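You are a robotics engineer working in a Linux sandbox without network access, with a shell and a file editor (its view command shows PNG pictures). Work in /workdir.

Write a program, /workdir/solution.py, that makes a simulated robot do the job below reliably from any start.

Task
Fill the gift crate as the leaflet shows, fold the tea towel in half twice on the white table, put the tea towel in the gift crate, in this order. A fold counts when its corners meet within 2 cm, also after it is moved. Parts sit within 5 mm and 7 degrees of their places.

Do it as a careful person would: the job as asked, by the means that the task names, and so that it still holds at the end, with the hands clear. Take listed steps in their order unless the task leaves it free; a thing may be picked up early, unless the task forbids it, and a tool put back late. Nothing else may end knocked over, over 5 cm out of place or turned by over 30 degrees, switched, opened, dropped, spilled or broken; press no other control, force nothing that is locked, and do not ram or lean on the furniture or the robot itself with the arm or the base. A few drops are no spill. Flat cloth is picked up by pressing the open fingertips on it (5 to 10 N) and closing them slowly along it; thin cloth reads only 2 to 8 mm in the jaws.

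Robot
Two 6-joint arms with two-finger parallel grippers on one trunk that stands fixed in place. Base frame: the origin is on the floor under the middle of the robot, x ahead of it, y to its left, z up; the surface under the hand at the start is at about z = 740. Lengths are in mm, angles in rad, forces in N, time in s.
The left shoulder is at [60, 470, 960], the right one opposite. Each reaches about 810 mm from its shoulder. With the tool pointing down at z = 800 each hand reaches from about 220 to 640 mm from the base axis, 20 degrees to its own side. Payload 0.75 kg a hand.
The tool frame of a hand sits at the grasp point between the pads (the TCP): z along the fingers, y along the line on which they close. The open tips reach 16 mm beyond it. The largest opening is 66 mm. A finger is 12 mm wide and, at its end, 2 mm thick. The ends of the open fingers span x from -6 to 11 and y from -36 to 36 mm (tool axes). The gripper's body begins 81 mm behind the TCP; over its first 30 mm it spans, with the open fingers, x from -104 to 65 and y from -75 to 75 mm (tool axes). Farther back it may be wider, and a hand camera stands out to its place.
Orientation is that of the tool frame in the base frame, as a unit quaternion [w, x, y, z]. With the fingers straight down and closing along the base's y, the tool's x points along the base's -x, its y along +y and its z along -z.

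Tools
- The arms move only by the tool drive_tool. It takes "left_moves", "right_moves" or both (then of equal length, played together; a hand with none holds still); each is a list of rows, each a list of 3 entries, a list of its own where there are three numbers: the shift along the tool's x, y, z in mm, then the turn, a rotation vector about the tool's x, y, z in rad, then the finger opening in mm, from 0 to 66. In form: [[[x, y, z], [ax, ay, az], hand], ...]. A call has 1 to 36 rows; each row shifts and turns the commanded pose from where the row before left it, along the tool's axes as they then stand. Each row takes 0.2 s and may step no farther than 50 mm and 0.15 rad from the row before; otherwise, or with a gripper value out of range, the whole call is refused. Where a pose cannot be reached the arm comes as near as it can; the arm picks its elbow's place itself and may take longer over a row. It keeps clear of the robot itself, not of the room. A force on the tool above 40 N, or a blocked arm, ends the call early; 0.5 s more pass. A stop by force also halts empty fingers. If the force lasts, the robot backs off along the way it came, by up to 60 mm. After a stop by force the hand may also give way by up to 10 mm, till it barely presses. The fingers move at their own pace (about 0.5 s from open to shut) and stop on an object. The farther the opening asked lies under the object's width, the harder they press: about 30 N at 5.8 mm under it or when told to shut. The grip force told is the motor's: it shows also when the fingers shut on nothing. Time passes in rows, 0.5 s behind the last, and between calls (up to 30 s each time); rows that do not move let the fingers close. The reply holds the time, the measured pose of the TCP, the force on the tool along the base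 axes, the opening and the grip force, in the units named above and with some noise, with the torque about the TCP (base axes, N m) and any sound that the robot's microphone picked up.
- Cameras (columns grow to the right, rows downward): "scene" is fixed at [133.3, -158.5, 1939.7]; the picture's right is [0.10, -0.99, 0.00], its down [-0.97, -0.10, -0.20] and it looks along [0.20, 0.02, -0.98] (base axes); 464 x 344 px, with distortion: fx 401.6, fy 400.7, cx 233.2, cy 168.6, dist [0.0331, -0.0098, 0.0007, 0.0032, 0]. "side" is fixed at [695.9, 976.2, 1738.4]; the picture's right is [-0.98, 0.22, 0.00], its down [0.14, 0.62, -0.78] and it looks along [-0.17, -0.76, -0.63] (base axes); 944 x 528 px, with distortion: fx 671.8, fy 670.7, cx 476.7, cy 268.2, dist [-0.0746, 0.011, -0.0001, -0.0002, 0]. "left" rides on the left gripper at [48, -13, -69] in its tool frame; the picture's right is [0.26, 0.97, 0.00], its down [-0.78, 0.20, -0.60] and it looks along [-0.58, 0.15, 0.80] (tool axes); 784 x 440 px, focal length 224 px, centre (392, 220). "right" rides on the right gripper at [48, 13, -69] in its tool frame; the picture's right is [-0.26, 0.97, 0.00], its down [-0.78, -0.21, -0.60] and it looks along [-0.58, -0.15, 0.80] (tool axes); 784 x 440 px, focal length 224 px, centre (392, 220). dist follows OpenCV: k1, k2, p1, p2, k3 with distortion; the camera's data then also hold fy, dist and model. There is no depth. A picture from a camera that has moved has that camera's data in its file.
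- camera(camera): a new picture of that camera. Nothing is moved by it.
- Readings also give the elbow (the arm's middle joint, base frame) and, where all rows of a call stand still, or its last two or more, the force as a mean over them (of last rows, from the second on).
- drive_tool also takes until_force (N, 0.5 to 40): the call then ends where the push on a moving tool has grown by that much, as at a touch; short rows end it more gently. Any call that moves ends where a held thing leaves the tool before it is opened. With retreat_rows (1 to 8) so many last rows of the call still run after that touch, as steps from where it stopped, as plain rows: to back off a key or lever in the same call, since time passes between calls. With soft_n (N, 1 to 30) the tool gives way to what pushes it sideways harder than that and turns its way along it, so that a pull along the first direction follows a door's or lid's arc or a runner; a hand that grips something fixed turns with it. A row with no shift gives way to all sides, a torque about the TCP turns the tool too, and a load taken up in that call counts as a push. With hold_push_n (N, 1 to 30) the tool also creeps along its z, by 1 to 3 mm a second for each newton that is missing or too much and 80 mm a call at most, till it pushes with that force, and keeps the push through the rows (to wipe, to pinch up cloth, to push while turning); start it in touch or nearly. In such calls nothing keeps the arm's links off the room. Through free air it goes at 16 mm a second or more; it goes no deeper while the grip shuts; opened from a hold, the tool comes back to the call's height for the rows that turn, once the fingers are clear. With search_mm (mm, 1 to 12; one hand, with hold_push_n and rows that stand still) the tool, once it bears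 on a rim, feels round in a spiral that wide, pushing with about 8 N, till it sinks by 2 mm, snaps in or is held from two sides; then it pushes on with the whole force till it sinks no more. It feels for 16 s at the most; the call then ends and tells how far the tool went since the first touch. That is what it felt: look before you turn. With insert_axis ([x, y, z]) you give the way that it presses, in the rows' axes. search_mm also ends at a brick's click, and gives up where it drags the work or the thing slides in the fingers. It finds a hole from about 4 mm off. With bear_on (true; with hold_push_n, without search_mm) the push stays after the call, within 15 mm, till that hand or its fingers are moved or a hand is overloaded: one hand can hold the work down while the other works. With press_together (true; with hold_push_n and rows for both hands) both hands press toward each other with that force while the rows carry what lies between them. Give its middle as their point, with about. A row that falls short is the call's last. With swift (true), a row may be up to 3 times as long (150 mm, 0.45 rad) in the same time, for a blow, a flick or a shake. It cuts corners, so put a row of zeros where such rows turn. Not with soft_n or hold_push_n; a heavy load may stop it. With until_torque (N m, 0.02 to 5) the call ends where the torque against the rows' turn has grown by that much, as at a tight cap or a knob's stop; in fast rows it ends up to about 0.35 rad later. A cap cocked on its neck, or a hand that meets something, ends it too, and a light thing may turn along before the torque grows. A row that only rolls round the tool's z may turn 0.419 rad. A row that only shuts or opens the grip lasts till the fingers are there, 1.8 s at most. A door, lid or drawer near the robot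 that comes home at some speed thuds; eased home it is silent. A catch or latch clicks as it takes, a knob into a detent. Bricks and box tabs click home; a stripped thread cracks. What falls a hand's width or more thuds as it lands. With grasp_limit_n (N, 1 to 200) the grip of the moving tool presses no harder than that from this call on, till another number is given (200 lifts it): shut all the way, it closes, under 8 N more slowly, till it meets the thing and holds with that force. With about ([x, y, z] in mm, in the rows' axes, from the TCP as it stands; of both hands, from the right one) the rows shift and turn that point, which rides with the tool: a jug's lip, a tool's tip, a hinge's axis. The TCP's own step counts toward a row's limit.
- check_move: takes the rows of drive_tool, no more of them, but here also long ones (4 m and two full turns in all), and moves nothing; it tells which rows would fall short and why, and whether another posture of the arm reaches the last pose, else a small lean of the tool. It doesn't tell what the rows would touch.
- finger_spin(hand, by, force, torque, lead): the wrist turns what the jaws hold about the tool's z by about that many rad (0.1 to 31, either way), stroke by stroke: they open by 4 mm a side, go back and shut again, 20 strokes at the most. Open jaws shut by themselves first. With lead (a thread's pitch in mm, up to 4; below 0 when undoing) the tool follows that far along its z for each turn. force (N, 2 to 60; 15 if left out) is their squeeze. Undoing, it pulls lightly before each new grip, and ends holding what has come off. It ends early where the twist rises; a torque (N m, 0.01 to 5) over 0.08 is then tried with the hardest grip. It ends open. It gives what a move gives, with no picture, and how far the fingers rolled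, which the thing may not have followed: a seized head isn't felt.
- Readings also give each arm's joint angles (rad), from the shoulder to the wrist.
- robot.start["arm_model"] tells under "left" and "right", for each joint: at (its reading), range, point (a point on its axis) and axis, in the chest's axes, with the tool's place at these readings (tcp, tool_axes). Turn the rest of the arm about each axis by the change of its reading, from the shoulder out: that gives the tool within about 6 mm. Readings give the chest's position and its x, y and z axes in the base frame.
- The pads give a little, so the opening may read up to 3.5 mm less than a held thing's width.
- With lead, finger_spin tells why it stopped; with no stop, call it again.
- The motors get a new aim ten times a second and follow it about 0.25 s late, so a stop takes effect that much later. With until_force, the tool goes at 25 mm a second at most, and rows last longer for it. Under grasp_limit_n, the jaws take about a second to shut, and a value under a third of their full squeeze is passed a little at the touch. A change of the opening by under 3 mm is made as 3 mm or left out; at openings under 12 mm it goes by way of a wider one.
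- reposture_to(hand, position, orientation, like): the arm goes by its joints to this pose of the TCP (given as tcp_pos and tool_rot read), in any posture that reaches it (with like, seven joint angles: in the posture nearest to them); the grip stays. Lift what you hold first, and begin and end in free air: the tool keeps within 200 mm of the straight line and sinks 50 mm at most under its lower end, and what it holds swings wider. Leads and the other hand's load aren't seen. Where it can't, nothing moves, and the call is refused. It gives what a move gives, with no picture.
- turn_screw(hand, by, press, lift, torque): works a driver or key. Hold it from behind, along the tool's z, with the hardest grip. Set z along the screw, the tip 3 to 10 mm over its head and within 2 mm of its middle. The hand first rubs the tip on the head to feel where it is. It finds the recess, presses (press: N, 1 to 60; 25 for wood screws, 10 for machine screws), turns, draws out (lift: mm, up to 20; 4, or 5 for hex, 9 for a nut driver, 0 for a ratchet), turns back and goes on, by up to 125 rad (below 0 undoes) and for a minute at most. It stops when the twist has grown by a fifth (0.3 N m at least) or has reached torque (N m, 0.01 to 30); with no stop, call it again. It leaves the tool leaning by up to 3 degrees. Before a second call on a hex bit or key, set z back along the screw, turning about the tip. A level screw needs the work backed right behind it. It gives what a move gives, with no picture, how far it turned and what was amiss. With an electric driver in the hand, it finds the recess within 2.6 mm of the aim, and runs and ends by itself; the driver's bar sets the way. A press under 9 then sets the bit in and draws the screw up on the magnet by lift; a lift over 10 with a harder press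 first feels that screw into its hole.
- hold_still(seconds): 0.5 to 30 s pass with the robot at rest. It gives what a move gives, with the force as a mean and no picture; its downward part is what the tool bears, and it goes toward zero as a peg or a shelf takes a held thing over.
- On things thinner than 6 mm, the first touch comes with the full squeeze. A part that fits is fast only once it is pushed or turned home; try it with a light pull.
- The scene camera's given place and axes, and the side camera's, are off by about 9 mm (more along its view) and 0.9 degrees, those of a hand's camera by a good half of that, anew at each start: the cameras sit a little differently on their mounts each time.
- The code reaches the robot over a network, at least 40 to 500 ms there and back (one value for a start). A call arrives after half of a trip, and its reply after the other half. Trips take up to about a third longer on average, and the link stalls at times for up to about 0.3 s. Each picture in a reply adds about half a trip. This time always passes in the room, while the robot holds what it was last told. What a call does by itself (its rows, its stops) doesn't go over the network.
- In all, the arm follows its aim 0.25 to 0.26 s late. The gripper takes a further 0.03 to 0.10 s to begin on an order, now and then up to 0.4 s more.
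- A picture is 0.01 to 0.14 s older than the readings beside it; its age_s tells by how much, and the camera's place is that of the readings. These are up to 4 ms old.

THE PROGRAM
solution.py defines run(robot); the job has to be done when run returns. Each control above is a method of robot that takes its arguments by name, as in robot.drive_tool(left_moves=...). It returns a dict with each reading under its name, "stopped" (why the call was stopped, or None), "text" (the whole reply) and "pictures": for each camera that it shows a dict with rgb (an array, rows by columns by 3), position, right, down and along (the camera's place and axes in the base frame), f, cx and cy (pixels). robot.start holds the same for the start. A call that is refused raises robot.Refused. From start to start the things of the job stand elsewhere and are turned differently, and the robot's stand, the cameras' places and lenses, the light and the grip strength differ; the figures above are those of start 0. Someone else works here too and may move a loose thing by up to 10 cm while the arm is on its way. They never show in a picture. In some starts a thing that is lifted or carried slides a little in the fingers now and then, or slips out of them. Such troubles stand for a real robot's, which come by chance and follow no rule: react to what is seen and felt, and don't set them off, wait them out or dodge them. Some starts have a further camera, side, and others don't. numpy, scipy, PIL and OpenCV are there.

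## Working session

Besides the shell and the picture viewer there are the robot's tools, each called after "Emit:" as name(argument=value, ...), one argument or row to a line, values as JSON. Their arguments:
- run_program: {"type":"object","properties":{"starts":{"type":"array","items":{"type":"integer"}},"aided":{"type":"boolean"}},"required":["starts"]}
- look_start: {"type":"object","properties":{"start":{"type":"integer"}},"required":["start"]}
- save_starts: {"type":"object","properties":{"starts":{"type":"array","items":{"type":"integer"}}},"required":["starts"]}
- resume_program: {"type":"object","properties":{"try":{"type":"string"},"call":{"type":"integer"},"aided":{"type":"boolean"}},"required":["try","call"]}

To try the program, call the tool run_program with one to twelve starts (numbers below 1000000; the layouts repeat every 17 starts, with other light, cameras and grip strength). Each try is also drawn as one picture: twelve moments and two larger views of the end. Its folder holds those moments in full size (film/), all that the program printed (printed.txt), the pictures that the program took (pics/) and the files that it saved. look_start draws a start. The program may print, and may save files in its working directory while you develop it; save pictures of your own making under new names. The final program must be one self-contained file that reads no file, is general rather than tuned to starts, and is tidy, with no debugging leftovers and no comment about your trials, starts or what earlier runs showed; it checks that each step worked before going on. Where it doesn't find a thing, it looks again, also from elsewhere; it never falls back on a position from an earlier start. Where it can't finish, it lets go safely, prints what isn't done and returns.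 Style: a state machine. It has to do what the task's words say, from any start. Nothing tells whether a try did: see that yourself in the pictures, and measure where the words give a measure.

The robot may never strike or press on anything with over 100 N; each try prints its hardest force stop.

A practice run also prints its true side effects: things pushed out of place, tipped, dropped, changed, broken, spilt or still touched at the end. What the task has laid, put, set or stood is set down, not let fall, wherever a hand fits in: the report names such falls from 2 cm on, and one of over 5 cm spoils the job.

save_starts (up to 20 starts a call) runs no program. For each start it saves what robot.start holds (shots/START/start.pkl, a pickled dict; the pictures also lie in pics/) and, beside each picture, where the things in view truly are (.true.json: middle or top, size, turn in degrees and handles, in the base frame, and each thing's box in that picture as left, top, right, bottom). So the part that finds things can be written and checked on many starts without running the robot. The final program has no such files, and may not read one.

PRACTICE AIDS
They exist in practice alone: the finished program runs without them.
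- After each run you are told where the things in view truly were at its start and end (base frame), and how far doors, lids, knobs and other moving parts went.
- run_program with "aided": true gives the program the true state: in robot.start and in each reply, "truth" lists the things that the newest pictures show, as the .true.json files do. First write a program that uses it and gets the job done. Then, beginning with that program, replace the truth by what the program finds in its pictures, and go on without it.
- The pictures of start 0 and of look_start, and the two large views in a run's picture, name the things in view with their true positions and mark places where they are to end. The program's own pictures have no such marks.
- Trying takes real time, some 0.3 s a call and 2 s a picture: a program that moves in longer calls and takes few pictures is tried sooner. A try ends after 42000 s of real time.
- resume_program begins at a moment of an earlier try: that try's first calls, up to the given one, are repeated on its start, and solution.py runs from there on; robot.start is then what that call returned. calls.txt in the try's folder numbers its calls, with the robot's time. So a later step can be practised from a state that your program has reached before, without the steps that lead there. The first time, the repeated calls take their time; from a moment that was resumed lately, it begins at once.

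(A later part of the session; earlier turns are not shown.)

```bash
cd /workdir; sed -n 520,1000p src/i_towel.py
```

```text
            caught = self.catch(holder, taker)
            if caught:
                break
            height = max(height - 130 * (caught is None), 330)
        else:
            raise Trouble("the fingers do not catch it")
        self.draw(self.abreast(x, y, 330, min(norm(tips(holder) - tips(taker)) - 25, DIAGONAL - 95)), step=35)
        self.span = self.stretch(DIAGONAL - 55) - 15
        if self.span > TOWEL_LENGTH - 30 and (taker is self.right or self.swaps > 1):
            return State.TAKE_EDGE
        return self.pass_to(taker, x, y, 280)

    def let_down(self, y, hanging):
        """Let the end of the towel down in front of the table."""
        gap_x = max(-110, 180 - self.site[0])
        for x, z, step, rest in ((0, 45, 32, 0), (gap_x, 40, 14, 4), (gap_x, -45, 20, 0)):
            left, right = self.abreast(x, y, hanging + z)
            left[0] = max(left[0], 180 + 90 * ramp(left[1], 300, 400))  # clear of its own shoulder
            self.draw([left, right], step=step, rest=rest)

    def lay(self, y, hanging):
        """Draw the towel over the table's edge, so that its end trails flat. Gives a view from above."""
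        far = self.farthest(0.8 * hanging, y)
        height = hanging * (math.sqrt(0.02 + 1.35 * (1 - far / hanging)) - 0.14)
        self.let_down(y, hanging)
        self.draw(self.abreast(20, y, height), self.abreast(far, y, height), step=22)
        for _ in range(3):
            view = self.bench.look()
            lack = self.site[0] - np.percentile(self.patch(view)[:, 0], 0.2)
            dbg('  laid', far, height, lack)  # DEV
            if lack < 20 or height > hanging - 70:
                break
            height += min(lack, 45)
            self.draw(self.abreast(far, y, height), step=15)
        return view

    def find_end(self, view):
        """Find the corners of the end that trails over the table. Tells whether they lie flat."""
        x = np.percentile(self.patch(view)[:, 0], 3)
        seen = [self.corner_in(view, corner) for corner in edge(vec(x, *self.site[1:]), TOWEL_WIDTH)]
        (left, left_clear), (right, right_clear) = seen
        if left_clear and not right_clear:
            right = Corner(left.tip + TOWEL_WIDTH * toward(heading(left.inward) - math.pi / 4), EX)
        elif right_clear and not left_clear:
            left = Corner(right.tip + TOWEL_WIDTH * toward(heading(right.inward) + math.pi / 4), EX)
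        self.corners = squared(left, right)
        return lie_flat(self.corners)

    def take_edge(self):
        """Held along its diagonal, the towel trails its other two corners over the table. Pinch the right one."""
        y = self.span / 2 - 130
        points = self.patch(self.lay(y, TOWEL_WIDTH * TOWEL_LENGTH / DIAGONAL))
        inward = unit((1, 0.4, 0))
        peak = Corner(points[(points @ inward).argmin()], inward)
        self.draw([vec(tips(self.left)[0], self.site[1] + 175, TABLE + 45), tips(self.right)])
        self.release(self.left)
        for extra in (0, 6, 12):
            peak = self.find_corner(self.left, Corner(peak.tip, inward), 60)
            yaws = heading(peak.inward) + vec(-135, -45, 45, 135) * DEG
            self.pinch({self.left: Pinch(peak.tip + (33 + extra) * peak.inward, yaws, 34 + extra)})
            if self.left in self.yaws:
                break
        else:
            raise Trouble("the fingers do not catch it")
        self.yaws = {self.left: max(-1.6, self.yaws[self.left] - 0.8), self.right: 0.9}
        self.draw([at_height(tips(arm), TABLE + 200) for arm in self.bench.arms], self.abreast(100, 0, TOWEL_LENGTH - 10, 205))
        self.span = self.stretch(TOWEL_WIDTH - 30) - 10
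        return State.SPREAD if self.span > TOWEL_WIDTH - 85 else self.hang_again()

    def hang_again(self):
        """The towel is twisted or held by a long edge: let it hang from the left hand's corner alone."""
        self.hangs += 1
        if self.hangs > 3:
            raise Trouble("it does not lie flat")
        self.draw(self.abreast(80, 0, TOWEL_LENGTH - 20), step=35)
        self.swaps, self.flips, self.pinches = 0, 0, {}
        return self.pass_to(self.left, 80, 0, 330)

    def pass_to(self, keeper, x, y, height):
        """Raise the hand that keeps the towel, and let the other one go."""
        other, slope = self.bench.other(keeper), self.span / 2.2 * unit((0, 1, keeper.outward))
        self.draw([self.site + (x, y, height) + side * slope for side in (1, -1)], step=35)
        self.release(other)
        self.bench.withdraw(other, vec(0, 120 * other.outward, 40), 40)
        return State.TAKE_DIAGONAL

    def spread(self):
        """Lay the towel's lower end down. Unless all four corners are fit for the fold, take it by that end next."""
        if self.find_end(self.lay(0, TOWEL_LENGTH - 45)) and self.pinches:
            return State.FIRST_FOLD
        left, right = (corner.tip for corner in self.corners)
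        self.flips += 1
        if self.flips > 3 or abs(norm(left - right) - TOWEL_WIDTH + 30) > 70 or (left + right)[0] / 2 > self.site[0] + 120:
            return self.hang_again()
        far = self.farthest(240, 0)
        self.draw(self.abreast(far, 0, 70), self.abreast(far - 35, 0, 22))
        self.release(*self.bench.arms)
        return State.TAKE_END

    def take_corners(self, corners, pinches):
        """Pinch the two corners of an edge, with a wider bite where that fails, and note how they are held."""
        for extra in (0, 3, 6):
            todo = {}
            for arm, corner, pinch in zip(self.bench.arms, corners, pinches):
                if arm not in self.yaws:
                    self.pinches[arm] = widened(pinch, extra)
                    todo[arm] = at_corner(self.find_corner(arm, corner, 60) if extra else corner, self.pinches[arm])
            self.pinch(todo)
            for arm in todo.keys() & self.yaws.keys():
                self.pinches[arm] = self.pinches[arm]._replace(yaws=self.pinches[arm].yaws + (self.yaws[arm] - todo[arm].yaws))
            if len(self.yaws) == 2:
                self.span = norm(tips(self.left) - tips(self.right))
                return
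        raise Trouble("the fingers do not catch it")

    def meeting(self, corners, short=0.0):
        """The pinches that put the held corners on these, or `short` of them."""
        shift = short * unit(corners[0].inward + corners[1].inward)
        return {arm: at_corner(corner._replace(tip=corner.tip + shift), self.pinches[arm])
                for arm, corner in zip(self.bench.arms, corners)}

    def take_end(self):
        """Pinch the near corners, placed by their checks, and lift the towel by them."""
        views, corners = zip(*map(self.view_corner, self.bench.arms, self.corners))
        corners, options = squared(*corners), []
        for begins in itertools.product((6, 24), (12, 30)):
            doubts, found = zip(*(checked_corner(*each, 2, 7) for each in zip(views, corners, end_stripes(begins))))
            options.append((np.mean(doubts), vec(*begins), found, doubts))
        doubt, self.stripes, found, doubts = cheapest(options)
        dbg('  checks', self.stripes, vec(*doubts), sorted(round(o[0], 2) for o in options)[1], *[(a.tip - b.tip)[:2].round() for a, b in zip(found, corners)], 'true', *[(min(own(), key=lambda c: norm(c - f.tip)) - f.tip).round() for f in found])  # DEV
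        flat = lie_flat(corners) and max(doubts) < 0.3 + 0.1 * self.flips
        return self.lift_end(squared(*found) if flat else corners, flat)

    def lift_end(self, corners, flat):
        self.take_corners(corners, FLAT_PINCHES)
        if not flat:
            self.pinches = {}
        self.draw(self.abreast(90, 0, 250), self.abreast(80, 0, TOWEL_LENGTH), step=32)
        return State.SPREAD

    def follow_corners(self, patterns=(None, None)):
        """Look with both hands at the corners that lie under them. Gives how far the left one has moved."""
        before, found = self.corners, []
        for arm, corner, stripes in zip(self.bench.arms, before, patterns):
            view = self.bench.look(arm)
            close, clear = self.corner_in(view, corner, 22)
            doubt, checked = (1, None) if stripes is None else checked_corner(view, corner, stripes, 2, 16)
            if checked: dbg('  checks', arm.side, doubt, 'true', (min(own(), key=lambda c: norm(c - checked.tip)) - checked.tip).round())  # DEV
            found.append(checked if doubt < 0.3 else close if clear else corner)
        self.corners = squared(*found)
        return self.corners[0].tip - before[0].tip

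    def measure_fold(self, size):
        """See from above that the folded towel has its size, and where it lies."""
        self.bench.park()
        middle, sides, angle = cv2.minAreaRect(self.patch(self.bench.look())[:, :2].astype(np.float32))
        dbg('FOLDED', np.round(sorted(sides)), *own(), stack())  # DEV
        if abs(np.subtract(sorted(sides), size) - 5).max() > 28:
            raise Trouble("the fold is not even")
        yaw = heading(self.place[:3, 0])
        self.place = level((*middle, TABLE), yaw + wrap(angle * DEG - yaw, math.pi / 2))

    def over(self, short, height):
        """Where the hands are on their way to the corners that lie."""
        return [pinch.point + height * UP for pinch in self.meeting(self.corners, short).values()]

    def first_fold(self):
        behind = (tips(self.left) - self.over(0, 0)[0])[0]
        self.draw(self.over(min(behind, 165), 125), self.over(60, 55), step=18)
        self.hover(self.aim(self.meeting(self.corners, 18)), 32)
        self.follow_corners(end_stripes(self.stripes + (0, STRIPE)))
        # The cloth gathers between the hands, so they aim a little wide.
        across = unit(self.corners[0].tip - self.corners[1].tip)
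        pinches = self.meeting([corner._replace(tip=corner.tip + out * across) for corner, out in zip(self.corners, (7, -5))], 3)
        self.unpinch(pinches, dangling=True)
        dbg('F1 unpinched', stack())  # DEV
        self.pat({arm: [pinch.point + along * pinch.away for along in (5, 15, 25, 35)] for arm, pinch in pinches.items()})
        return State.CHECK_FIRST

    def check_first(self):
        """See that both corners lie flat on those below them. If not, lift them again."""
        bench, tops, even = self.bench, [], True
        for arm, corner, stripes in zip(bench.arms, self.corners, end_stripes(self.stripes)):
            bench.make_way(bench.other(arm), pose(corner.tip + 100 * UP), 450)
            view = self.look_down(arm, corner)
            doubt, top = checked_corner(view, corner, stripes, 6, 18)
            outline, _ = self.corner_in(view, corner, 40, 4)
            off = top.tip - corner.tip - 2 * arm.outward * EY
            dbg('CHECK1', arm.side, doubt, off[:2].round(), (outline.tip - corner.tip)[:2].round(), stack())  # DEV
            even &= doubt < 0.27 and norm(off) < 13 + self.refolds and norm(outline.tip - corner.tip) < 18 + self.refolds
            tops.append(top if doubt < 0.27 else corner._replace(tip=corner.tip + 12 * corner.inward))
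        even |= lenient(self)  # DEV
        if even:
            self.place = self.placed(TOWEL_LENGTH / 2)
            self.measure_fold((TOWEL_LENGTH / 2, TOWEL_WIDTH))
            return State.TURN_TOWEL
        self.refolds, self.flips = self.refolds + 1, 0
        if self.refolds > 3:
            raise Trouble("the corners do not meet")
        return self.lift_end(squared(*tops), False)

    def placed(self, depth):
        """The pose of the towel's middle, with x pointing from its corners to the last fold."""
        left, right = self.corners
        ahead = unit(left.inward + right.inward)
        return level((left.tip + right.tip + depth * ahead) / 2, heading(ahead))

    def find_edge(self, middle, width, facing):
        return squared(*(self.find_corner(arm, corner, 70) for arm, corner in zip(self.bench.arms, edge(middle, width, facing))))

    def turn_towel(self):
        """Give the folded towel a quarter turn on the table, so that its loose corners lie on the left."""
        pivot, middle = self.site + 130 * EX, vec(max(self.site[0] - 5, 278) + TOWEL_WIDTH / 2, self.site[1] - 40, TABLE)
        places = [self.place, level(pivot, -0.4), level(pivot, -1.1)]
        for _ in range(3):
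            self.shove([*places, level(middle, -1.63)], [vec(-70, 90, 4), vec(70, -90, 4)])
            self.corners = self.find_edge(middle - TOWEL_WIDTH / 2 * EX, TOWEL_LENGTH / 2, 1)
            places = [self.placed(TOWEL_WIDTH) @ level((0, 0, 0), -math.pi / 2)]
            if min(corner.tip[0] for corner in self.corners) > 255 and abs(heading(places[0][:3, 1])) < 0.25:
                break
        self.peels = 0
        return State.PEEL_CORNERS

    def corner_frame(self, facing):
        """A level frame at the left corner, with x pointing along the towel and away from the robot."""
        left, right = self.corners
        return level(left.tip, heading(facing * (left.inward + right.inward)))

    def peel_corners(self):
        """Lift both layers of the near edge, bring the left hand before the gap, and see that the table is bare there."""
        bench, left, right, frame = self.bench, self.left, self.right, self.corner_frame(1)
        ahead, out = frame[:3, 0], frame[:3, 1]
        if self.peels > 3:
            raise Trouble("the fingers do not catch both layers")
        pinch = at_corner(self.corners[0], widened(PEEL_PINCH, 2 * self.peels))
        self.peels += 1
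        bench.move(bench.aside(left))
        note(self, frame, 'FLAT', cams=[None])  # DEV
        self.pinch({right: pinch}, lift=15 * ahead + 30 * UP)
        if self.yaws:
            self.play(Path(right).line(tips_at(pinch.point + 30 * ahead + 55 * UP, downward(self.yaws[right], 0.5)), 12))
            beside = self.wedged(frame, (44, 20, 6), OPEN, -0.5)
            bench.go(left, shifted(beside, 30 * UP + 40 * out), OPEN)
            self.play(Path(left).line(shifted(beside, 4 * UP), 16).by(-10 * out, 5))
            bench.settle(left, tries=1)
            covered = bench.on_towel(bench.look(left), apply(frame, floor_plan((4, -30), (22, -10), 2.0, 2))).mean()
            note(self, frame, 'LIFTED', covered, cams=[None])  # DEV
            if covered < 0.4:
                return State.CLAMP_CORNERS
            self.drop_edge(frame)
        return self.peel_again()

    def drop_edge(self, frame):
        """Let the right hand lay the edge that it has peeled up back in its place."""
        arm, ahead = self.right, frame[:3, 0]
        low = shifted(arm.goal, -25 * ahead + (TABLE + 31 - apply(arm.goal, NIP)[2]) * UP)
        self.play(Path(arm).line(shifted(low, 5 * ahead + 16 * UP), 8).line(low, 8))
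        self.yaws = {}
        self.play(Path(arm).open(18).wait(2).by(-20 * low[:3, 2] - 6 * frame[:3, 1], 7).by(-70 * low[:3, 2], 25))

    def withdraw_left(self):
        """Draw the left hand's fingers out sideways, from between the layers or from under them. The upper one opens."""
        arm = self.left
        out, opening = -unit(at_height(arm.goal[:3, 2], 0)), max(arm.opening, 14)
        self.yaws.pop(arm, None)
        path = Path(arm).open(opening).line(shifted(arm.goal, max(opening - arm.width, 4) / 2 * UP), rows=2)
        path.line(reachable(arm, path.end, 38 * out), 6)
        self.play(path.line(reachable(arm, path.end, 40 * out + 50 * UP), 20))

    def peel_again(self):
        if tips(self.left)[2] < TABLE + 80:
            self.withdraw_left()
            self.bench.move(self.bench.aside(self.left))
        self.corners = squared(*(self.find_corner(self.right, corner, 70) for corner in self.corners))
        return State.PEEL_CORNERS

    def measure_clamp(self, frame):
        """How far the right hand's camera shows the corners to stick out of the left hand's fingers, or None."""
        view, grid = self.bench.peek(self.right, frame[:3, 3] + 20 * UP, 200, lean=0.5), floor_plan((-70, 0), (10, 70), 1.0, 0)
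        jaws = self.left.pose @ pose(TIP, SIDEWAYS.T)
        points = grid[self.bench.on_towel(view, apply(jaws, grid))]
        if len(points) > 9: dbg('  clamp', len(points), -np.percentile(points[:, 0], 1), -np.percentile(points[:, 1], 99), 'true', *[tuple((-c).round()) for c in apply(inv(jaws), own() + (3, -2, 0)) if norm(c) < 100])  # DEV
        if len(points) < 60:
            return None
        x, y = np.clip(np.percentile(abs(points[:, :2]), 99, axis=0), (18, 21), (42, 40))
        return vec(30 + 0.8 * (x - 28), -28 - 1.3 * (y - 26), 0)

    def clamp_corners(self):
        """Take the two loose corners by their faces, so that they cannot shift, and then pinch the fold."""
        left, right, frame = self.left, self.right, self.corner_frame(1)
        self.play(Path(left).line(self.wedged(frame, (44, CLAMP[1], 8), OPEN, -0.7), 10).by(4 * UP))
        self.drop_edge(frame)
        note(self, frame, 'DROPPED', cams=[left])  # DEV
        # The upper finger comes down from behind, so that it lays an edge that still stands up forward.
        path = Path(left)
        for roll in (0, 0.6):
            path.line(self.wedged(frame, (44, CLAMP[1], 12), OPEN, roll), 14)
        for opening, x, roll in ((52, 44, 0.6), (40, 44, 0.6), (30, 42, 0.6), (22, 38, 0.48), (17, 34, 0.36), (14, 30, 0.24),
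                                 (14, 27, 0.12), (14, CLAMP[0], 0), (0, CLAMP[0], 0)):
            path.open(opening).add(self.wedged(frame, (x, CLAMP[1], 12), opening, roll))
        self.play(path.wait(1))
        note(self, frame, 'CLAMPED', cams=[left])  # DEV
        self.bench.peek(right, apply(frame, (30, -50, 12)), 200, lean=0.15); dbg('OVER', frame[:2, 3], heading(frame[:3, 0]), self.stripes)  # DEV
        self.clamped = self.measure_clamp(frame) if left.width > CLOTH else None
        if self.clamped is None:
            return self.peel_again()
        self.yaws[left] = 0.0
        self.take_corners([None, self.find_corner(right, self.corners[1], 60)], [None, SPINE_PINCH])
        self.span = (tips(left) - tips(right)) @ frame[:3, 1]
        note(self, frame, 'SPINE', self.span, cams=[None])  # DEV
        return State.SECOND_FOLD

    def far_corners(self):
        view = self.bench.look()
        middle = vec(np.percentile(self.patch(view)[:, 0], 99), (tips(self.left) + tips(self.right))[1] / 2, TABLE)
        return squared(*(self.corner_in(view, corner, 50)[0] for corner in edge(middle, TOWEL_LENGTH / 2, -1)))

    def turn_over(self, facing, bite, *stops, step=12.0):
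        """Carry the held edge through stops: how far short of the corners, how high, and how far the left hand has rolled."""
        left, right, frame = self.left, self.right, self.corner_frame(facing)
        paths, y = [Path(left), Path(right)], self.clamped[1] - (facing < 0) * 2
        for short, height, roll in stops:
            T = self.wedged(frame, ((self.clamped[0] + short) * facing, y, height), 0, roll)
            point = apply(frame, ((bite + short) * facing, y - self.span, height))
            offers = {left: [(left.strain(T), T)], right: self.hold_poses(right, point, self.yaws[right], paths[1].end, 0.3)}
            glide(paths, self.choose(offers, [path.end for path in paths], 4), step)
        self.play(*paths)
        return frame

    def set_edge(self, bite):
        frame = self.turn_over(-1, bite, (0, 17, math.pi), step=7)
        self.bench.settle(*self.bench.arms, tries=1)
        note(self, frame, 'set', cams=[None])  # DEV
        return frame

    def second_fold(self):
        """Draw the towel nearer, which shows how much of it the right hand has taken in, and fold it away from the robot."""
        bench, right = self.bench, self.right
        frame = self.turn_over(1, SPINE_PINCH.point[0], (-15, 45, 0.25), (max(-42, 248 - self.corners[0].tip[0]), 112, 0.9))
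        note(self, frame, 'RAISED', cams=[self.left])  # DEV
        self.corners = self.far_corners()
        dbg('F2 dist', [round(norm((c.tip - tips(a))[:2])) for a, c in zip(self.bench.arms, self.corners)])  # DEV
        bite = np.clip(252 - norm((self.corners[1].tip - tips(right))[:2]), 22, 55)
        frame = self.turn_over(-1, bite, (115, 108, 1.7), (52, 62, 2.5), (16, 28, 3.0))
        self.follow_corners()
        note(self, frame, 'HOVER', cams=[None])  # DEV
        frame = self.set_edge(bite)
        if norm(self.follow_corners()) > 4:  # the lower half may slide ahead as the upper one comes down
            with contextlib.suppress(Trouble):
                frame = self.set_edge(bite)
                self.follow_corners()
        note(self, frame, 'SET', self.corners[0].tip - frame[:3, 3], cams=[None])  # DEV
        # The right hand pushes the roll in its fingers over, and pats it flat while the left one still holds the corners.
        ahead, (loose, spine) = frame[:3, 0], self.corners
        self.yaws.pop(right)
        self.play(Path(right).by(-4 * UP).open(30).by(10 * ahead, 7).by(18 * ahead + 14 * UP, 9).by(55 * UP, 20))
        self.pat({right: [spine.tip + along * ahead + 25 * spine.inward for along in range(-60, -10, 12)]})
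        self.withdraw_left()
        note(self, frame, 'LEFT OFF', cams=[self.left])  # DEV
        self.place = self.placed(TOWEL_WIDTH / 2)
        second_pat(self, frame)  # DEV
        return State.CHECK_SECOND

    def check_stack(self, arm, height):
        """See that the top one of the folded towel's four corners lies flat and leaves little of the others to be seen."""
        corner = Corner(apply(self.place, (-TOWEL_WIDTH / 4, -TOWEL_LENGTH / 4, 0)), self.place[:3, :3] @ unit((1, 1, 0)))
        view = self.look_down(arm, corner)
        outline = self.corner_in(view, corner, 45, height - 4)[0]._replace(inward=corner.inward)
        doubt, top = checked_corner(view, outline._replace(tip=outline.tip + 10 * corner.inward), self.stripes + STRIPE, height, 18)
        dbg('CHECK2', doubt, 'top', apply(inv(self.place), top.tip)[:2].round(), 'outline', apply(inv(self.place), outline.tip)[:2].round(), round(outline.blunt), 'ref', apply(inv(self.place), self.corners[0].tip)[:2].round(), 'true', *layers(self.place), stack())  # DEV
        self.uneven = doubt > 0.22 or norm(top.tip - outline.tip) > 15
        if lenient(self, self.uneven): return  # DEV
        if self.uneven and self.restarts < RESTARTS:
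            self.restarts += 1
            raise Trouble("the corners do not meet")

    def check_second(self):
        self.measure_fold((TOWEL_WIDTH / 2, TOWEL_LENGTH / 2))
        self.check_stack(self.left, 12)
        return State.TAKE_FOLDED

    def entry(self):
        """The way into the crate, and the towel's length along it if it is to fit."""
        crate = self.bench.crate
        turn = max(QUARTERS, key=lambda turn: -(crate @ turn)[1, 0])
        return (crate @ turn)[:3, 0], (TOWEL_LENGTH if abs(turn[0, 0]) > 0.5 else TOWEL_WIDTH) / 2

    def take_folded(self):
        """Take all four layers at the middle of the folded edge that is to go first."""
        bench, arm = self.bench, self.right
        bench.follow_crate()
        place, (way, length) = self.place, self.entry()
        self.leading, skew = (place[:3, 1], 0.3) if length > TOWEL_WIDTH / 2 else (place[:3, 0], 0)
        turn = wrap(heading(way) - heading(self.leading))
        if abs(turn) > 0.5:  # towed round such a bend, the layers would shift
            self.place = level(place[:3, 3], heading(place[:3, 0]) + turn)
            self.shove([place, self.place], [vec(-42, -72, 8), vec(42, 72, 8)])
            return State.CHECK_SECOND
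        brink = place[:3, 3] + length / 2 * self.leading
        points = bench.towel_points(bench.peek(arm, brink, 200, lean=0.2), near(pose(brink), 60), 1.0, TABLE + 5) - brink
        beyond = points[abs(points @ np.cross(UP, self.leading)) < 25] @ self.leading
        if len(beyond) < 300 or beyond.max() > 45:
            raise Trouble("it is not where it was")
        brink += np.percentile(beyond, 99) * self.leading
        dbg('  brink', brink.round(), np.percentile(beyond, 99))  # DEV
        away = rot(skew * UP) @ self.leading
        self.pinch({arm: Pinch(brink - FOURFOLD_BITE * self.leading, [heading(away) + math.pi / 2], 64, away, 3.0)})
        if not self.yaws:
            raise Trouble("the fingers do not catch it")
        return State.STOW

    def stow(self):
        """Tow the towel over the table and the crate's rim, so that its layers stay on each other."""
        bench, arm = self.bench, self.right
        way, length = self.entry()
        over_jars = way @ bench.crate[:3, 1] < -0.5
        middle = apply(bench.crate, COMPARTMENT + 14 * over_jars * EX)
        height, bar = (Crate.RIM + 23 * over_jars + length / 6) * UP, 0.65 * (length - FOURFOLD_BITE)
        skew, lean = self.yaws[arm] - heading(self.leading), math.acos(-arm.goal[2, 2])

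        # The towel follows the hand like a trailer, whose axle is to come in line before the crate.
        ends = [at_height(tips(arm), TABLE) - bar * self.leading, middle - 180 * way]
        axle = CubicHermiteSpline([0, 1], ends, norm(ends[1] - ends[0]) * np.array([self.leading, way]))
        for share in (0.15, 0.4, 0.7, 1):
            ahead = unit(axle(share, 1))
            self.yaws[arm] = heading(ahead) + skew
            self.draw([axle(share) + bar * ahead + min(1, 0.6 + share) * height], step=14, steady=lean)
            bench.look(arm); dbg('TOW', stack())  # DEV
        end = middle + (length / 2 - FOURFOLD_BITE + 6) * way
        self.draw([end - 14 * way + height], step=12, steady=lean)
        bench.look(arm); dbg('IN', *apply(inv(bench.crate), own()).round(), stack())  # DEV
        self.unpinch({arm: Pinch(end + (Crate.FLOOR + 4) * UP, [self.yaws[arm]], 40, way)})
        dbg('STOWED', *apply(inv(bench.crate), own()).round(), stack())  # DEV
        self.place = level(middle, heading(self.place[:3, 0]) + heading(way) - heading(self.leading))
        return State.CHECK_STOWED

    def check_stowed(self):
        """See that the towel lies in its compartment, with its corners still together."""
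        bench = self.bench
        bench.park()
        points = apply(inv(bench.crate), bench.towel_points(bench.look(), z=TABLE + 20))
        dbg('stowed', len(points), np.percentile(points, (1, 99), axis=0)[:, :2].round().tolist())  # DEV
        if len(points) < 300 or np.mean(abs(points[:, :2]).max(1) > Crate.INNER + 10) > 0.03:
            raise Trouble("it does not lie within the crate")
        self.check_stack(self.right, 18)
        again(self)  # DEV
        self.stowed = True
        return State.NEXT_PART

    def rescue_towel(self):
        """Put down what the hands still hold, and begin anew."""
        if tips(self.left)[2] < TABLE + 130 and self.left.goal[2, 2] > -0.8:
            self.withdraw_left()
        self.yaws = {arm: yaw for arm, yaw in self.yaws.items() if arm.width > CLOTH}
        for arm in self.bench.arms:
            if arm not in self.yaws:
                self.release(arm)
                self.bench.move(self.bench.aside(arm))
        if self.yaws:
            apart = 140 if len(self.yaws) > 1 else 1
            self.draw(*(self.abreast(x, -30, z, apart)[:len(self.yaws)] for x, z in ((170, 400), (150, 250), (40, 45))))
            self.release(*self.yaws)
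        return State.LIFT_TOWEL
```

```bash
cd /workdir; cat exp/dev.py; echo ------; cat exp/full.py; echo -----; cat src/j_job.py; cat build.sh; cat e.sh
```

```text
NAMES = {'red jar': 'rhubarb sauce jar', 'purple jar': 'chia jam jar', 'yellow jar': 'maple syrup jar', 'green jar': 'chutney jar', 'divider': 'crate divider', 'spoon': 'jam spoon', 'dipper': 'syrup dipper'}
def g6(g): return np.r_[g[:3], g[3:] / DEG].round(1)
def gs(g): return '%s/%d/w%d' % (apply(g.tool, TIP).round(), round(math.acos(-g.tool[2, 2]) / DEG), g.width)
def err(part, T):
    t = LOG.truth.get(NAMES.get(part.name))
    if not t: return '--'
    return np.r_[apply(T, part.model.high * UP / 2) - t['centre'], wrap(heading(T[:3, 0]) / DEG - t['yaw'], 180) * (part.turns is TWOFOLD), math.acos(min(1, T[2, 2])) / DEG, t['tilt']].round(1)
def seat_err(part):
    t, c = LOG.truth.get(NAMES.get(part.name)), LOG.truth.get('gift crate')
    if not t: return '--'
    C = level(at_height(c['centre'], 740), c['yaw'] * DEG)
    return np.r_[apply(inv(C @ part.home), t['centre']) - part.model.high * UP / 2, wrap(t['yaw'] - c['yaw'], 180), t['tilt']].round(1)
def rel_err(b, part, T):
    t, c = LOG.truth.get(NAMES.get(part.name)), LOG.truth.get('gift crate')
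    if not t: return '--'
    return (apply(inv(b.crate) @ T, part.model.high * UP / 2) - apply(inv(level(at_height(c['centre'], 740), c['yaw'] * DEG)), t['centre'])).round(1)
def own(): return np.array(LOG.truth['tea towel']['own_corners'])
def gaps(): C = own(); return [int(norm(C[i] - C[j])) for i, j in ((0, 3), (1, 2), (0, 1), (2, 3), (0, 2), (1, 3))]
def checkpoint(job):
    "save what is needed to resume"
    b = job.bench
    dbg('==', job.state.name)
    d = dict(state=job.state.name, err=[o.error for o in (b.scene, b.left, b.right)], seat=[a.seat for a in b.arms],
             arm=[(a.command, a.opening, a.aim, a.trim, a.play) for a in b.arms], crate=b.crate if CRATE in b.marks else None,
             fix=[b.fixtures[m] for m in (HOLDER, LEAFLET, BLOCK) if m in b.fixtures], heap=b.heap[0][0].parts[0] if b.heap else None, edges=b.edges,
             parts=[dict(p.__dict__, model=None, grips=None, turns=None, arm=p.arm and p.arm.side, grip=p.grip and p.grips.index(p.grip)) for p in b.parts],
             part=job.packer.part and job.packer.part.name,
             folder={k: [tuple(c) for c in v] if k == 'corners' and v else v for k, v in job.folder.__dict__.items() if k not in ('bench', 'left', 'right', 'yaws', 'pinches') and not callable(v)}, pinches={a.side: tuple(y) for a, y in job.folder.pinches.items()}, yaws={a.side: y for a, y in job.folder.yaws.items()})
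    with contextlib.suppress(Exception): _pk.dumps(d); _cps[LOG.n] = d; _pk.dump(_cps, open('cp.pkl', 'wb'))
_cps = {}
def restore(robot, run, n):
    d = _pk.load(open('/workdir/runs/%s/cp.pkl' % run, 'rb'))[n]
    now = robot.start
    first = _pk.load(open('/workdir/shots/0/start.pkl', 'rb'))
    robot.start = first; job = Job(robot); b = job.bench; robot.start = dict(now, pictures=now.get('pictures') or {})
    b.survey = Survey()
    for o, e, s in zip((b.scene, b.left, b.right), d['err'], (SCENE_SPREAD, ARM_SPREAD, ARM_SPREAD)):
        o.error = e; b.survey.register(o, s); b.survey.add([o], lambda x, e=e, s=s: (x - e) / s * 30)
    for a, s, c in zip(b.arms, d['seat'], d['arm']):
        a.read(now if 'left_tcp_pos' in now else robot.hold_still(seconds=0.5)); a.seat = s; a.command, a.opening, a.aim, a.trim, a.play = c
    b.marks[CRATE] = m = b.survey.landmark(d['crate']); b.survey.add([m], lambda e: e / vec(.5, .5, .003))
    b.fixtures = dict(zip((HOLDER, LEAFLET, BLOCK), d["fix"])); b.heap = [] if d["heap"] is None else [(Solid(d["heap"]), pose())]; b.edges = d['edges']
    for p, q in zip(b.parts, d['parts']):
        p.__dict__.update({k: v for k, v in q.items() if k in ('pose', 'last', 'in_hand', 'packed', 'home', 'checked')})
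        p.arm = q['arm'] and getattr(b, q['arm']); p.grip = None if q['grip'] is None else p.grips[min(q['grip'], len(p.grips) - 1)]
        if p.name == d['part']: job.packer.part = p
    job.folder.__dict__.update(d['folder']); job.folder.yaws = {getattr(b, k): v for k, v in d['yaws'].items()}
    job.folder.corners = [Corner(*c) for c in d['folder'].get('corners') or []]
    job.folder.pinches = {getattr(b, k): Pinch(*v) for k, v in d.get('pinches', {}).items()}
    for (k, (T, w)), p in zip(sorted(d.get('grips', {}).items()), FLAT_PINCHES):
        job.folder.pinches[getattr(b, k)] = p._replace(point=vec(1, 1, 0) * (6 + w / 2) - p.away * w / 2, opening=w)
    job.state = State[d['state']]
    return job
def guarded(f):
    try: f()
    except Exception as e:
        import traceback; dbg(traceback.format_exc()); print(repr(e)[:200])
def auto_restore(robot):
    import glob
    now = robot.start
    for fn in sorted(glob.glob('/workdir/runs/0[2-9]*/cp.pkl')):
        try: cps = _pk.load(open(fn, 'rb'))
        except Exception: continue
        f = open(fn.replace('cp.pkl', 'log.pkl'), 'rb'); last = hit = None
        while True:
            try: n, name, kw, r, t = _pk.load(f)
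            except Exception: break
            last = r if 'left_tcp_pos' in r else last
            if n in cps and abs(last['time_s'] - now.get('time_s', last['time_s'])) < 4:
                if 'left_tcp_pos' not in now: now = robot.start = robot.hold_still(seconds=0.5)
                if all(norm(np.subtract(last[k], now[k])) < 1.2 for k in ('left_tcp_pos', 'right_tcp_pos')):
                    hit = n
        if hit is not None: dbg('restored', fn, hit); job = restore(robot, fn.split('/')[-2], hit); job.bench.look(); return job
FILM = 0
def film(f, paths):
    "play a pinch in pieces, with pictures"
    if FILM and len(paths[0].rows) > 9:
        for k in (-5, -2):
            heads = []
            for p in paths: h = copy.copy(p); h.rows, p.rows = p.rows[:k], p.rows[k:]; heads.append(h)
            f.play(*heads); [f.bench.look(p.arm) for p in paths]; dbg('   film', *[(p.arm.width, tips(p.arm).round(1), round(p.arm.force[2])) for p in paths], *own())
def side_view():
    with contextlib.suppress(Exception): LOG.camera(camera='side')
def more(*a): pass
CYCLES = [0, 0]
def lenient(f, bad=None):
    if bad: dbg('REJECT')
    return bad is not None or f.refolds >= 1
def again(f):
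    if CYCLES[0] < 2: raise Trouble('again')
def layers(T):
    C = own()
    if len(C) < 4 or not ORDER[0]: return []
    return [tuple(int(x) for x in c.round()) for c in apply(inv(T), C[list(ORDER[0])] + (3, -2, 0))]
def troubled(job, trouble, fallback):
    import traceback
    dbg('TROUBLE', job.state.name, trouble if isinstance(trouble, Trouble) else traceback.format_exc(), [(x.name, x.lineno) for x in traceback.extract_tb(trouble.__traceback__)][1:4])
    if str(trouble) != 'again': [job.bench.look(a) for a in (*job.bench.arms, None)]
    if fallback is State.RESCUE_TOWEL and CYCLES[0] >= 2 + CYCLES[1] or job.state is State.RESCUE_TOWEL and job.mishaps[fallback, job.packer.part] > 3: job.mishaps[fallback, job.packer.part] += 9
_lift_towel = Folder.lift_towel
UNSTOWED = [False]
def lift_towel(self):
    if not UNSTOWED[0]: CYCLES[0] += 1; dbg('CYCLE', CYCLES[0]); ORDER[0] = None; tune(CYCLES[0])
    state = None
    try: state = _lift_towel(self); return state
    finally: UNSTOWED[0] = state is State.RESCUE_TOWEL
Folder.lift_towel = lift_towel
def tune(n): pass
def second_pat(f, frame):
    left, right, b = f.left, f.right, f.bench
    P = lambda x, y, z=0: apply(frame, (x, y, z))
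    yaw = heading(frame[:3, 0]); yaws = [yaw + math.pi / 2, yaw - math.pi / 2]
    def B():
        pts = [P(x, -38, 3) for x in (-30, -18, -8)]
        b.go(left, shifted(f.aim({left: Pinch(pts[1], range(6), 0)})[left], 55 * UP), 0)
        f.pat({left: pts})
    def C():
        T = f.aim({left: Pinch(P(-23, -38, 4), yaws, 30)})[left]
        b.go(left, shifted(T, 55 * UP), 30)
        f.play(*(p.wait(1).by(50 * UP, 12) for p in f.pressing({left: [(T, 30), (T, 30)]}, 4.0)))
    def A():
        pinch = Pinch(P(-42, -32, 3), yaws, 48, frame[:3, 0])
        b.go(left, shifted(f.aim({left: pinch})[left], 55 * UP), 0)
        f.unpinch({left: pinch})
    def views(label):
        with contextlib.suppress(Trouble):
            b.move(b.aside(left))
            b.peek(right, P(0, 0), 200, 0, 0.7); dbg('OBLIQUE', label, frame[:2, 3], yaw, *layers(frame))
            f.look_down(right, f.corners[0]); dbg('DOWN', label, frame[:2, 3], yaw, *layers(frame))
            b.move(b.aside(right))
    views('before')
    for step in ((B, C, A), (A, C))[CYCLES[0] % 2 == 0]:
        try: step()
        except Trouble as e: dbg('iron trouble', e); b.withdraw(left, 40 * UP)
        b.look(left); dbg('IRON', step.__name__, *layers(frame), stack())
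    views('after')
ORDER = [None]
def stack():
    "F1: top minus bottom corner at (left, right); later: L2, L3, L4 minus L1, and the largest gap"
    C = own()
    if len(C) < 4: return ''
    D = np.linalg.norm(C[:, None] - C[None], axis=-1)
    if ORDER[0] is None: return gaps()
    l1, l2, l3, l4 = ORDER[0]; r = lambda v: tuple(int(round(x)) for x in v)
    if D[l1, l4] > 100: return 'left %s right %s' % (r(C[l2] - C[l1]), r(C[l3] - C[l4]))
    return 'L2 %s L3 %s L4 %s max %d' % (r(C[l2] - C[l1]), r(C[l3] - C[l1]), r(C[l4] - C[l1]), D.max())
def note(self, frame, *words, cams=None):
    b = self.bench
    [b.look(a) for a in cams or b.arms]
    C = apply(inv(frame), own() + (3, -2, 0))
    dbg(*words, [a.width for a in b.arms], *[tuple(int(x) for x in c.round()) for c in (C[list(ORDER[0])] if ORDER[0] and len(C) == 4 else C)], stack())
_first_fold = Folder.first_fold
def first_fold(self):
    C = own()
    if len(C) == 4:
        o = np.argsort(C[:, 2]); low, high = sorted(o[:2], key=lambda i: -C[i, 1]), sorted(o[2:], key=lambda i: -C[i, 1])
        ORDER[0] = low[0], high[0], high[1], low[1]; dbg('F1 order', *ORDER[0])
    return _first_fold(self)
Folder.first_fold = first_fold
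------

import os
K = int((os.getcwd().split('start') + ['0'])[1] or 0)
def tune(n):
    global PEEL_PINCH
    PEEL_PINCH = PEEL_PINCH._replace(point=vec((42, 29)[(K + n) % 2], 40, 0)); dbg('TUNE', PEEL_PINCH.point)
_give_up = Job.give_up
def run(robot):
    def go():
        job = Job(robot)
        def give_up(reason):
            dbg('GIVE UP', reason)
            p = job.packer.part
            if p is None or job.state is State.SURVEY: return _give_up(job, reason)
            with contextlib.suppress(Trouble):
                if p.arm: job.packer.put_away(p)
            p.arm, p.packed, p.checked, job.state = None, True, True, State.NEXT_PART; job.run()
        job.give_up = give_up
        job.run()
    guarded(go)
-----


# --------------------------------------------------------------------------
# The state machine
# --------------------------------------------------------------------------

class Job:
    def __init__(self, robot):
        self.bench = Bench(robot)
        self.packer, self.folder = Packer(self.bench), Folder(self.bench)
        self.state = State.SURVEY
        self.mishaps = collections.Counter()
        self.failures = (Trouble, robot.Refused, ValueError, IndexError)  # the last two where a picture shows too little

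    def steps(self):
        """For each state, its step and the state that follows a mishap in it."""
        packer, folder = self.packer, self.folder
        return {
            State.SURVEY: (packer.survey, State.SURVEY),
            State.NEXT_PART: (self.next_part, State.RESCUE_PART),
            State.FIND_PART: (packer.find_part, State.RESCUE_PART),
            State.PICK: (packer.pick, State.RESCUE_PART),
            State.CARRY: (packer.carry, State.RESCUE_PART),
            State.HAND_OVER: (packer.hand_over, State.RESCUE_PART),
            State.SET_ASIDE: (packer.set_aside, State.RESCUE_PART),
            State.PLACE: (packer.place, State.RESCUE_PART),
            State.CHECK_PART: (packer.check_part, State.RESCUE_PART),
            State.INSPECT_PART: (packer.inspect_part, State.RESCUE_PART),
            State.RESCUE_PART: (packer.rescue_part, State.RESCUE_PART),
            State.MAKE_ROOM: (self.make_room, State.MAKE_ROOM),
            State.LIFT_TOWEL: (folder.lift_towel, State.RESCUE_TOWEL),
            State.TAKE_DIAGONAL: (folder.take_diagonal, State.RESCUE_TOWEL),
            State.TAKE_EDGE: (folder.take_edge, State.RESCUE_TOWEL),
            State.SPREAD: (folder.spread, State.RESCUE_TOWEL),
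            State.TAKE_END: (folder.take_end, State.RESCUE_TOWEL),
            State.FIRST_FOLD: (folder.first_fold, State.RESCUE_TOWEL),
            State.CHECK_FIRST: (folder.check_first, State.RESCUE_TOWEL),
            State.TURN_TOWEL: (folder.turn_towel, State.RESCUE_TOWEL),
            State.PEEL_CORNERS: (folder.peel_corners, State.RESCUE_TOWEL),
            State.CLAMP_CORNERS: (folder.clamp_corners, State.RESCUE_TOWEL),
            State.SECOND_FOLD: (folder.second_fold, State.RESCUE_TOWEL),
            State.CHECK_SECOND: (folder.check_second, State.RESCUE_TOWEL),
            State.TAKE_FOLDED: (folder.take_folded, State.RESCUE_TOWEL),
            State.STOW: (folder.stow, State.RESCUE_TOWEL),
            State.CHECK_STOWED: (folder.check_stowed, State.RESCUE_TOWEL),
            State.RESCUE_TOWEL: (folder.rescue_towel, State.RESCUE_TOWEL),
        }

    def next_part(self):
        """Go on with the first part that has not been seen in its place, and after the last one with the towel."""
        bench = self.bench
        part = self.packer.part = next((part for part in bench.parts if not part.checked), None)
        if part is None and self.folder.stowed:
            bench.park()
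            dbg('END', [seat_err(p) for p in self.bench.parts], stack())  # DEV
            return State.DONE
        if part is None:
            return State.MAKE_ROOM
        if part.packed:
            return State.INSPECT_PART
        shift = self.folder.choose_site()
        if shift and part.model is not DIVIDER and not self.folder.stowed and self.packer.can_slide(-shift * EY):
            return State.MAKE_ROOM  # the emptier it is, the less can wander in it
        return State.FIND_PART if part.pose is None else State.PICK

    def make_room(self):
        """Slide the crate aside if the towel needs its place."""
        bench = self.bench
        bench.follow_crate()
        shift = self.folder.choose_site()
        if shift:
            self.packer.slide_crate(bench.crate[:3, 3] - shift * EY)
        return State.LIFT_TOWEL if all(part.checked for part in bench.parts) else State.NEXT_PART

    def give_up(self, reason):
        """Set down what the hands hold, and tell what is left to do."""
        bench = self.bench
        remedies = [functools.partial(self.packer.put_away, part) for part in bench.parts if part.arm is not None]
        for remedy in remedies + [self.folder.rescue_towel] * bool(self.folder.yaws) + [bench.park]:
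            with contextlib.suppress(*self.failures):
                remedy()
        undone = [f"the {part.name} is not in its place" for part in bench.parts if not part.packed]
        undone += ["the towel is not folded and in the crate"] * (not self.folder.stowed)
        print(f"Stopped, because {reason}. Not done: {'; '.join(undone) or 'the last check'}.")

    def run(self):
        while self.state is not State.DONE:
            step, fallback = self.steps()[self.state]
            checkpoint(self)  # DEV
            try:
                self.state = step()
            except self.failures as trouble:
                troubled(self, trouble, fallback)  # DEV
                self.mishaps[fallback, self.packer.part] += 1
                if self.mishaps[fallback, self.packer.part] > 7:
                    self.give_up(f"in step {self.state.name} {trouble}")
                    return
                self.state = fallback
        print("The crate is filled, and the folded towel lies in it.")
        if self.folder.uneven:
            print("Not done: the towel's corners were not seen to meet.")


def run(robot):
    Job(robot).run()
#!/bin/bash
# build.sh -> final solution (drops lines marked "# DEV"); build.sh exp/a.py ... -> dev build with logger
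cd /workdir
if [ $# -eq 0 ]; then cat src/*.py | grep -v '# DEV$' > solution.py; else cat src/*.py exp/dev.py "$@" exp/logger.py > solution.py; fi
python3 -c "import solution"
#!/bin/bash
cd /workdir; (echo "from ed import *"; cat) > tmp/e.py; PYTHONPATH=.:$PYTHONPATH python3 tmp/e.py
```

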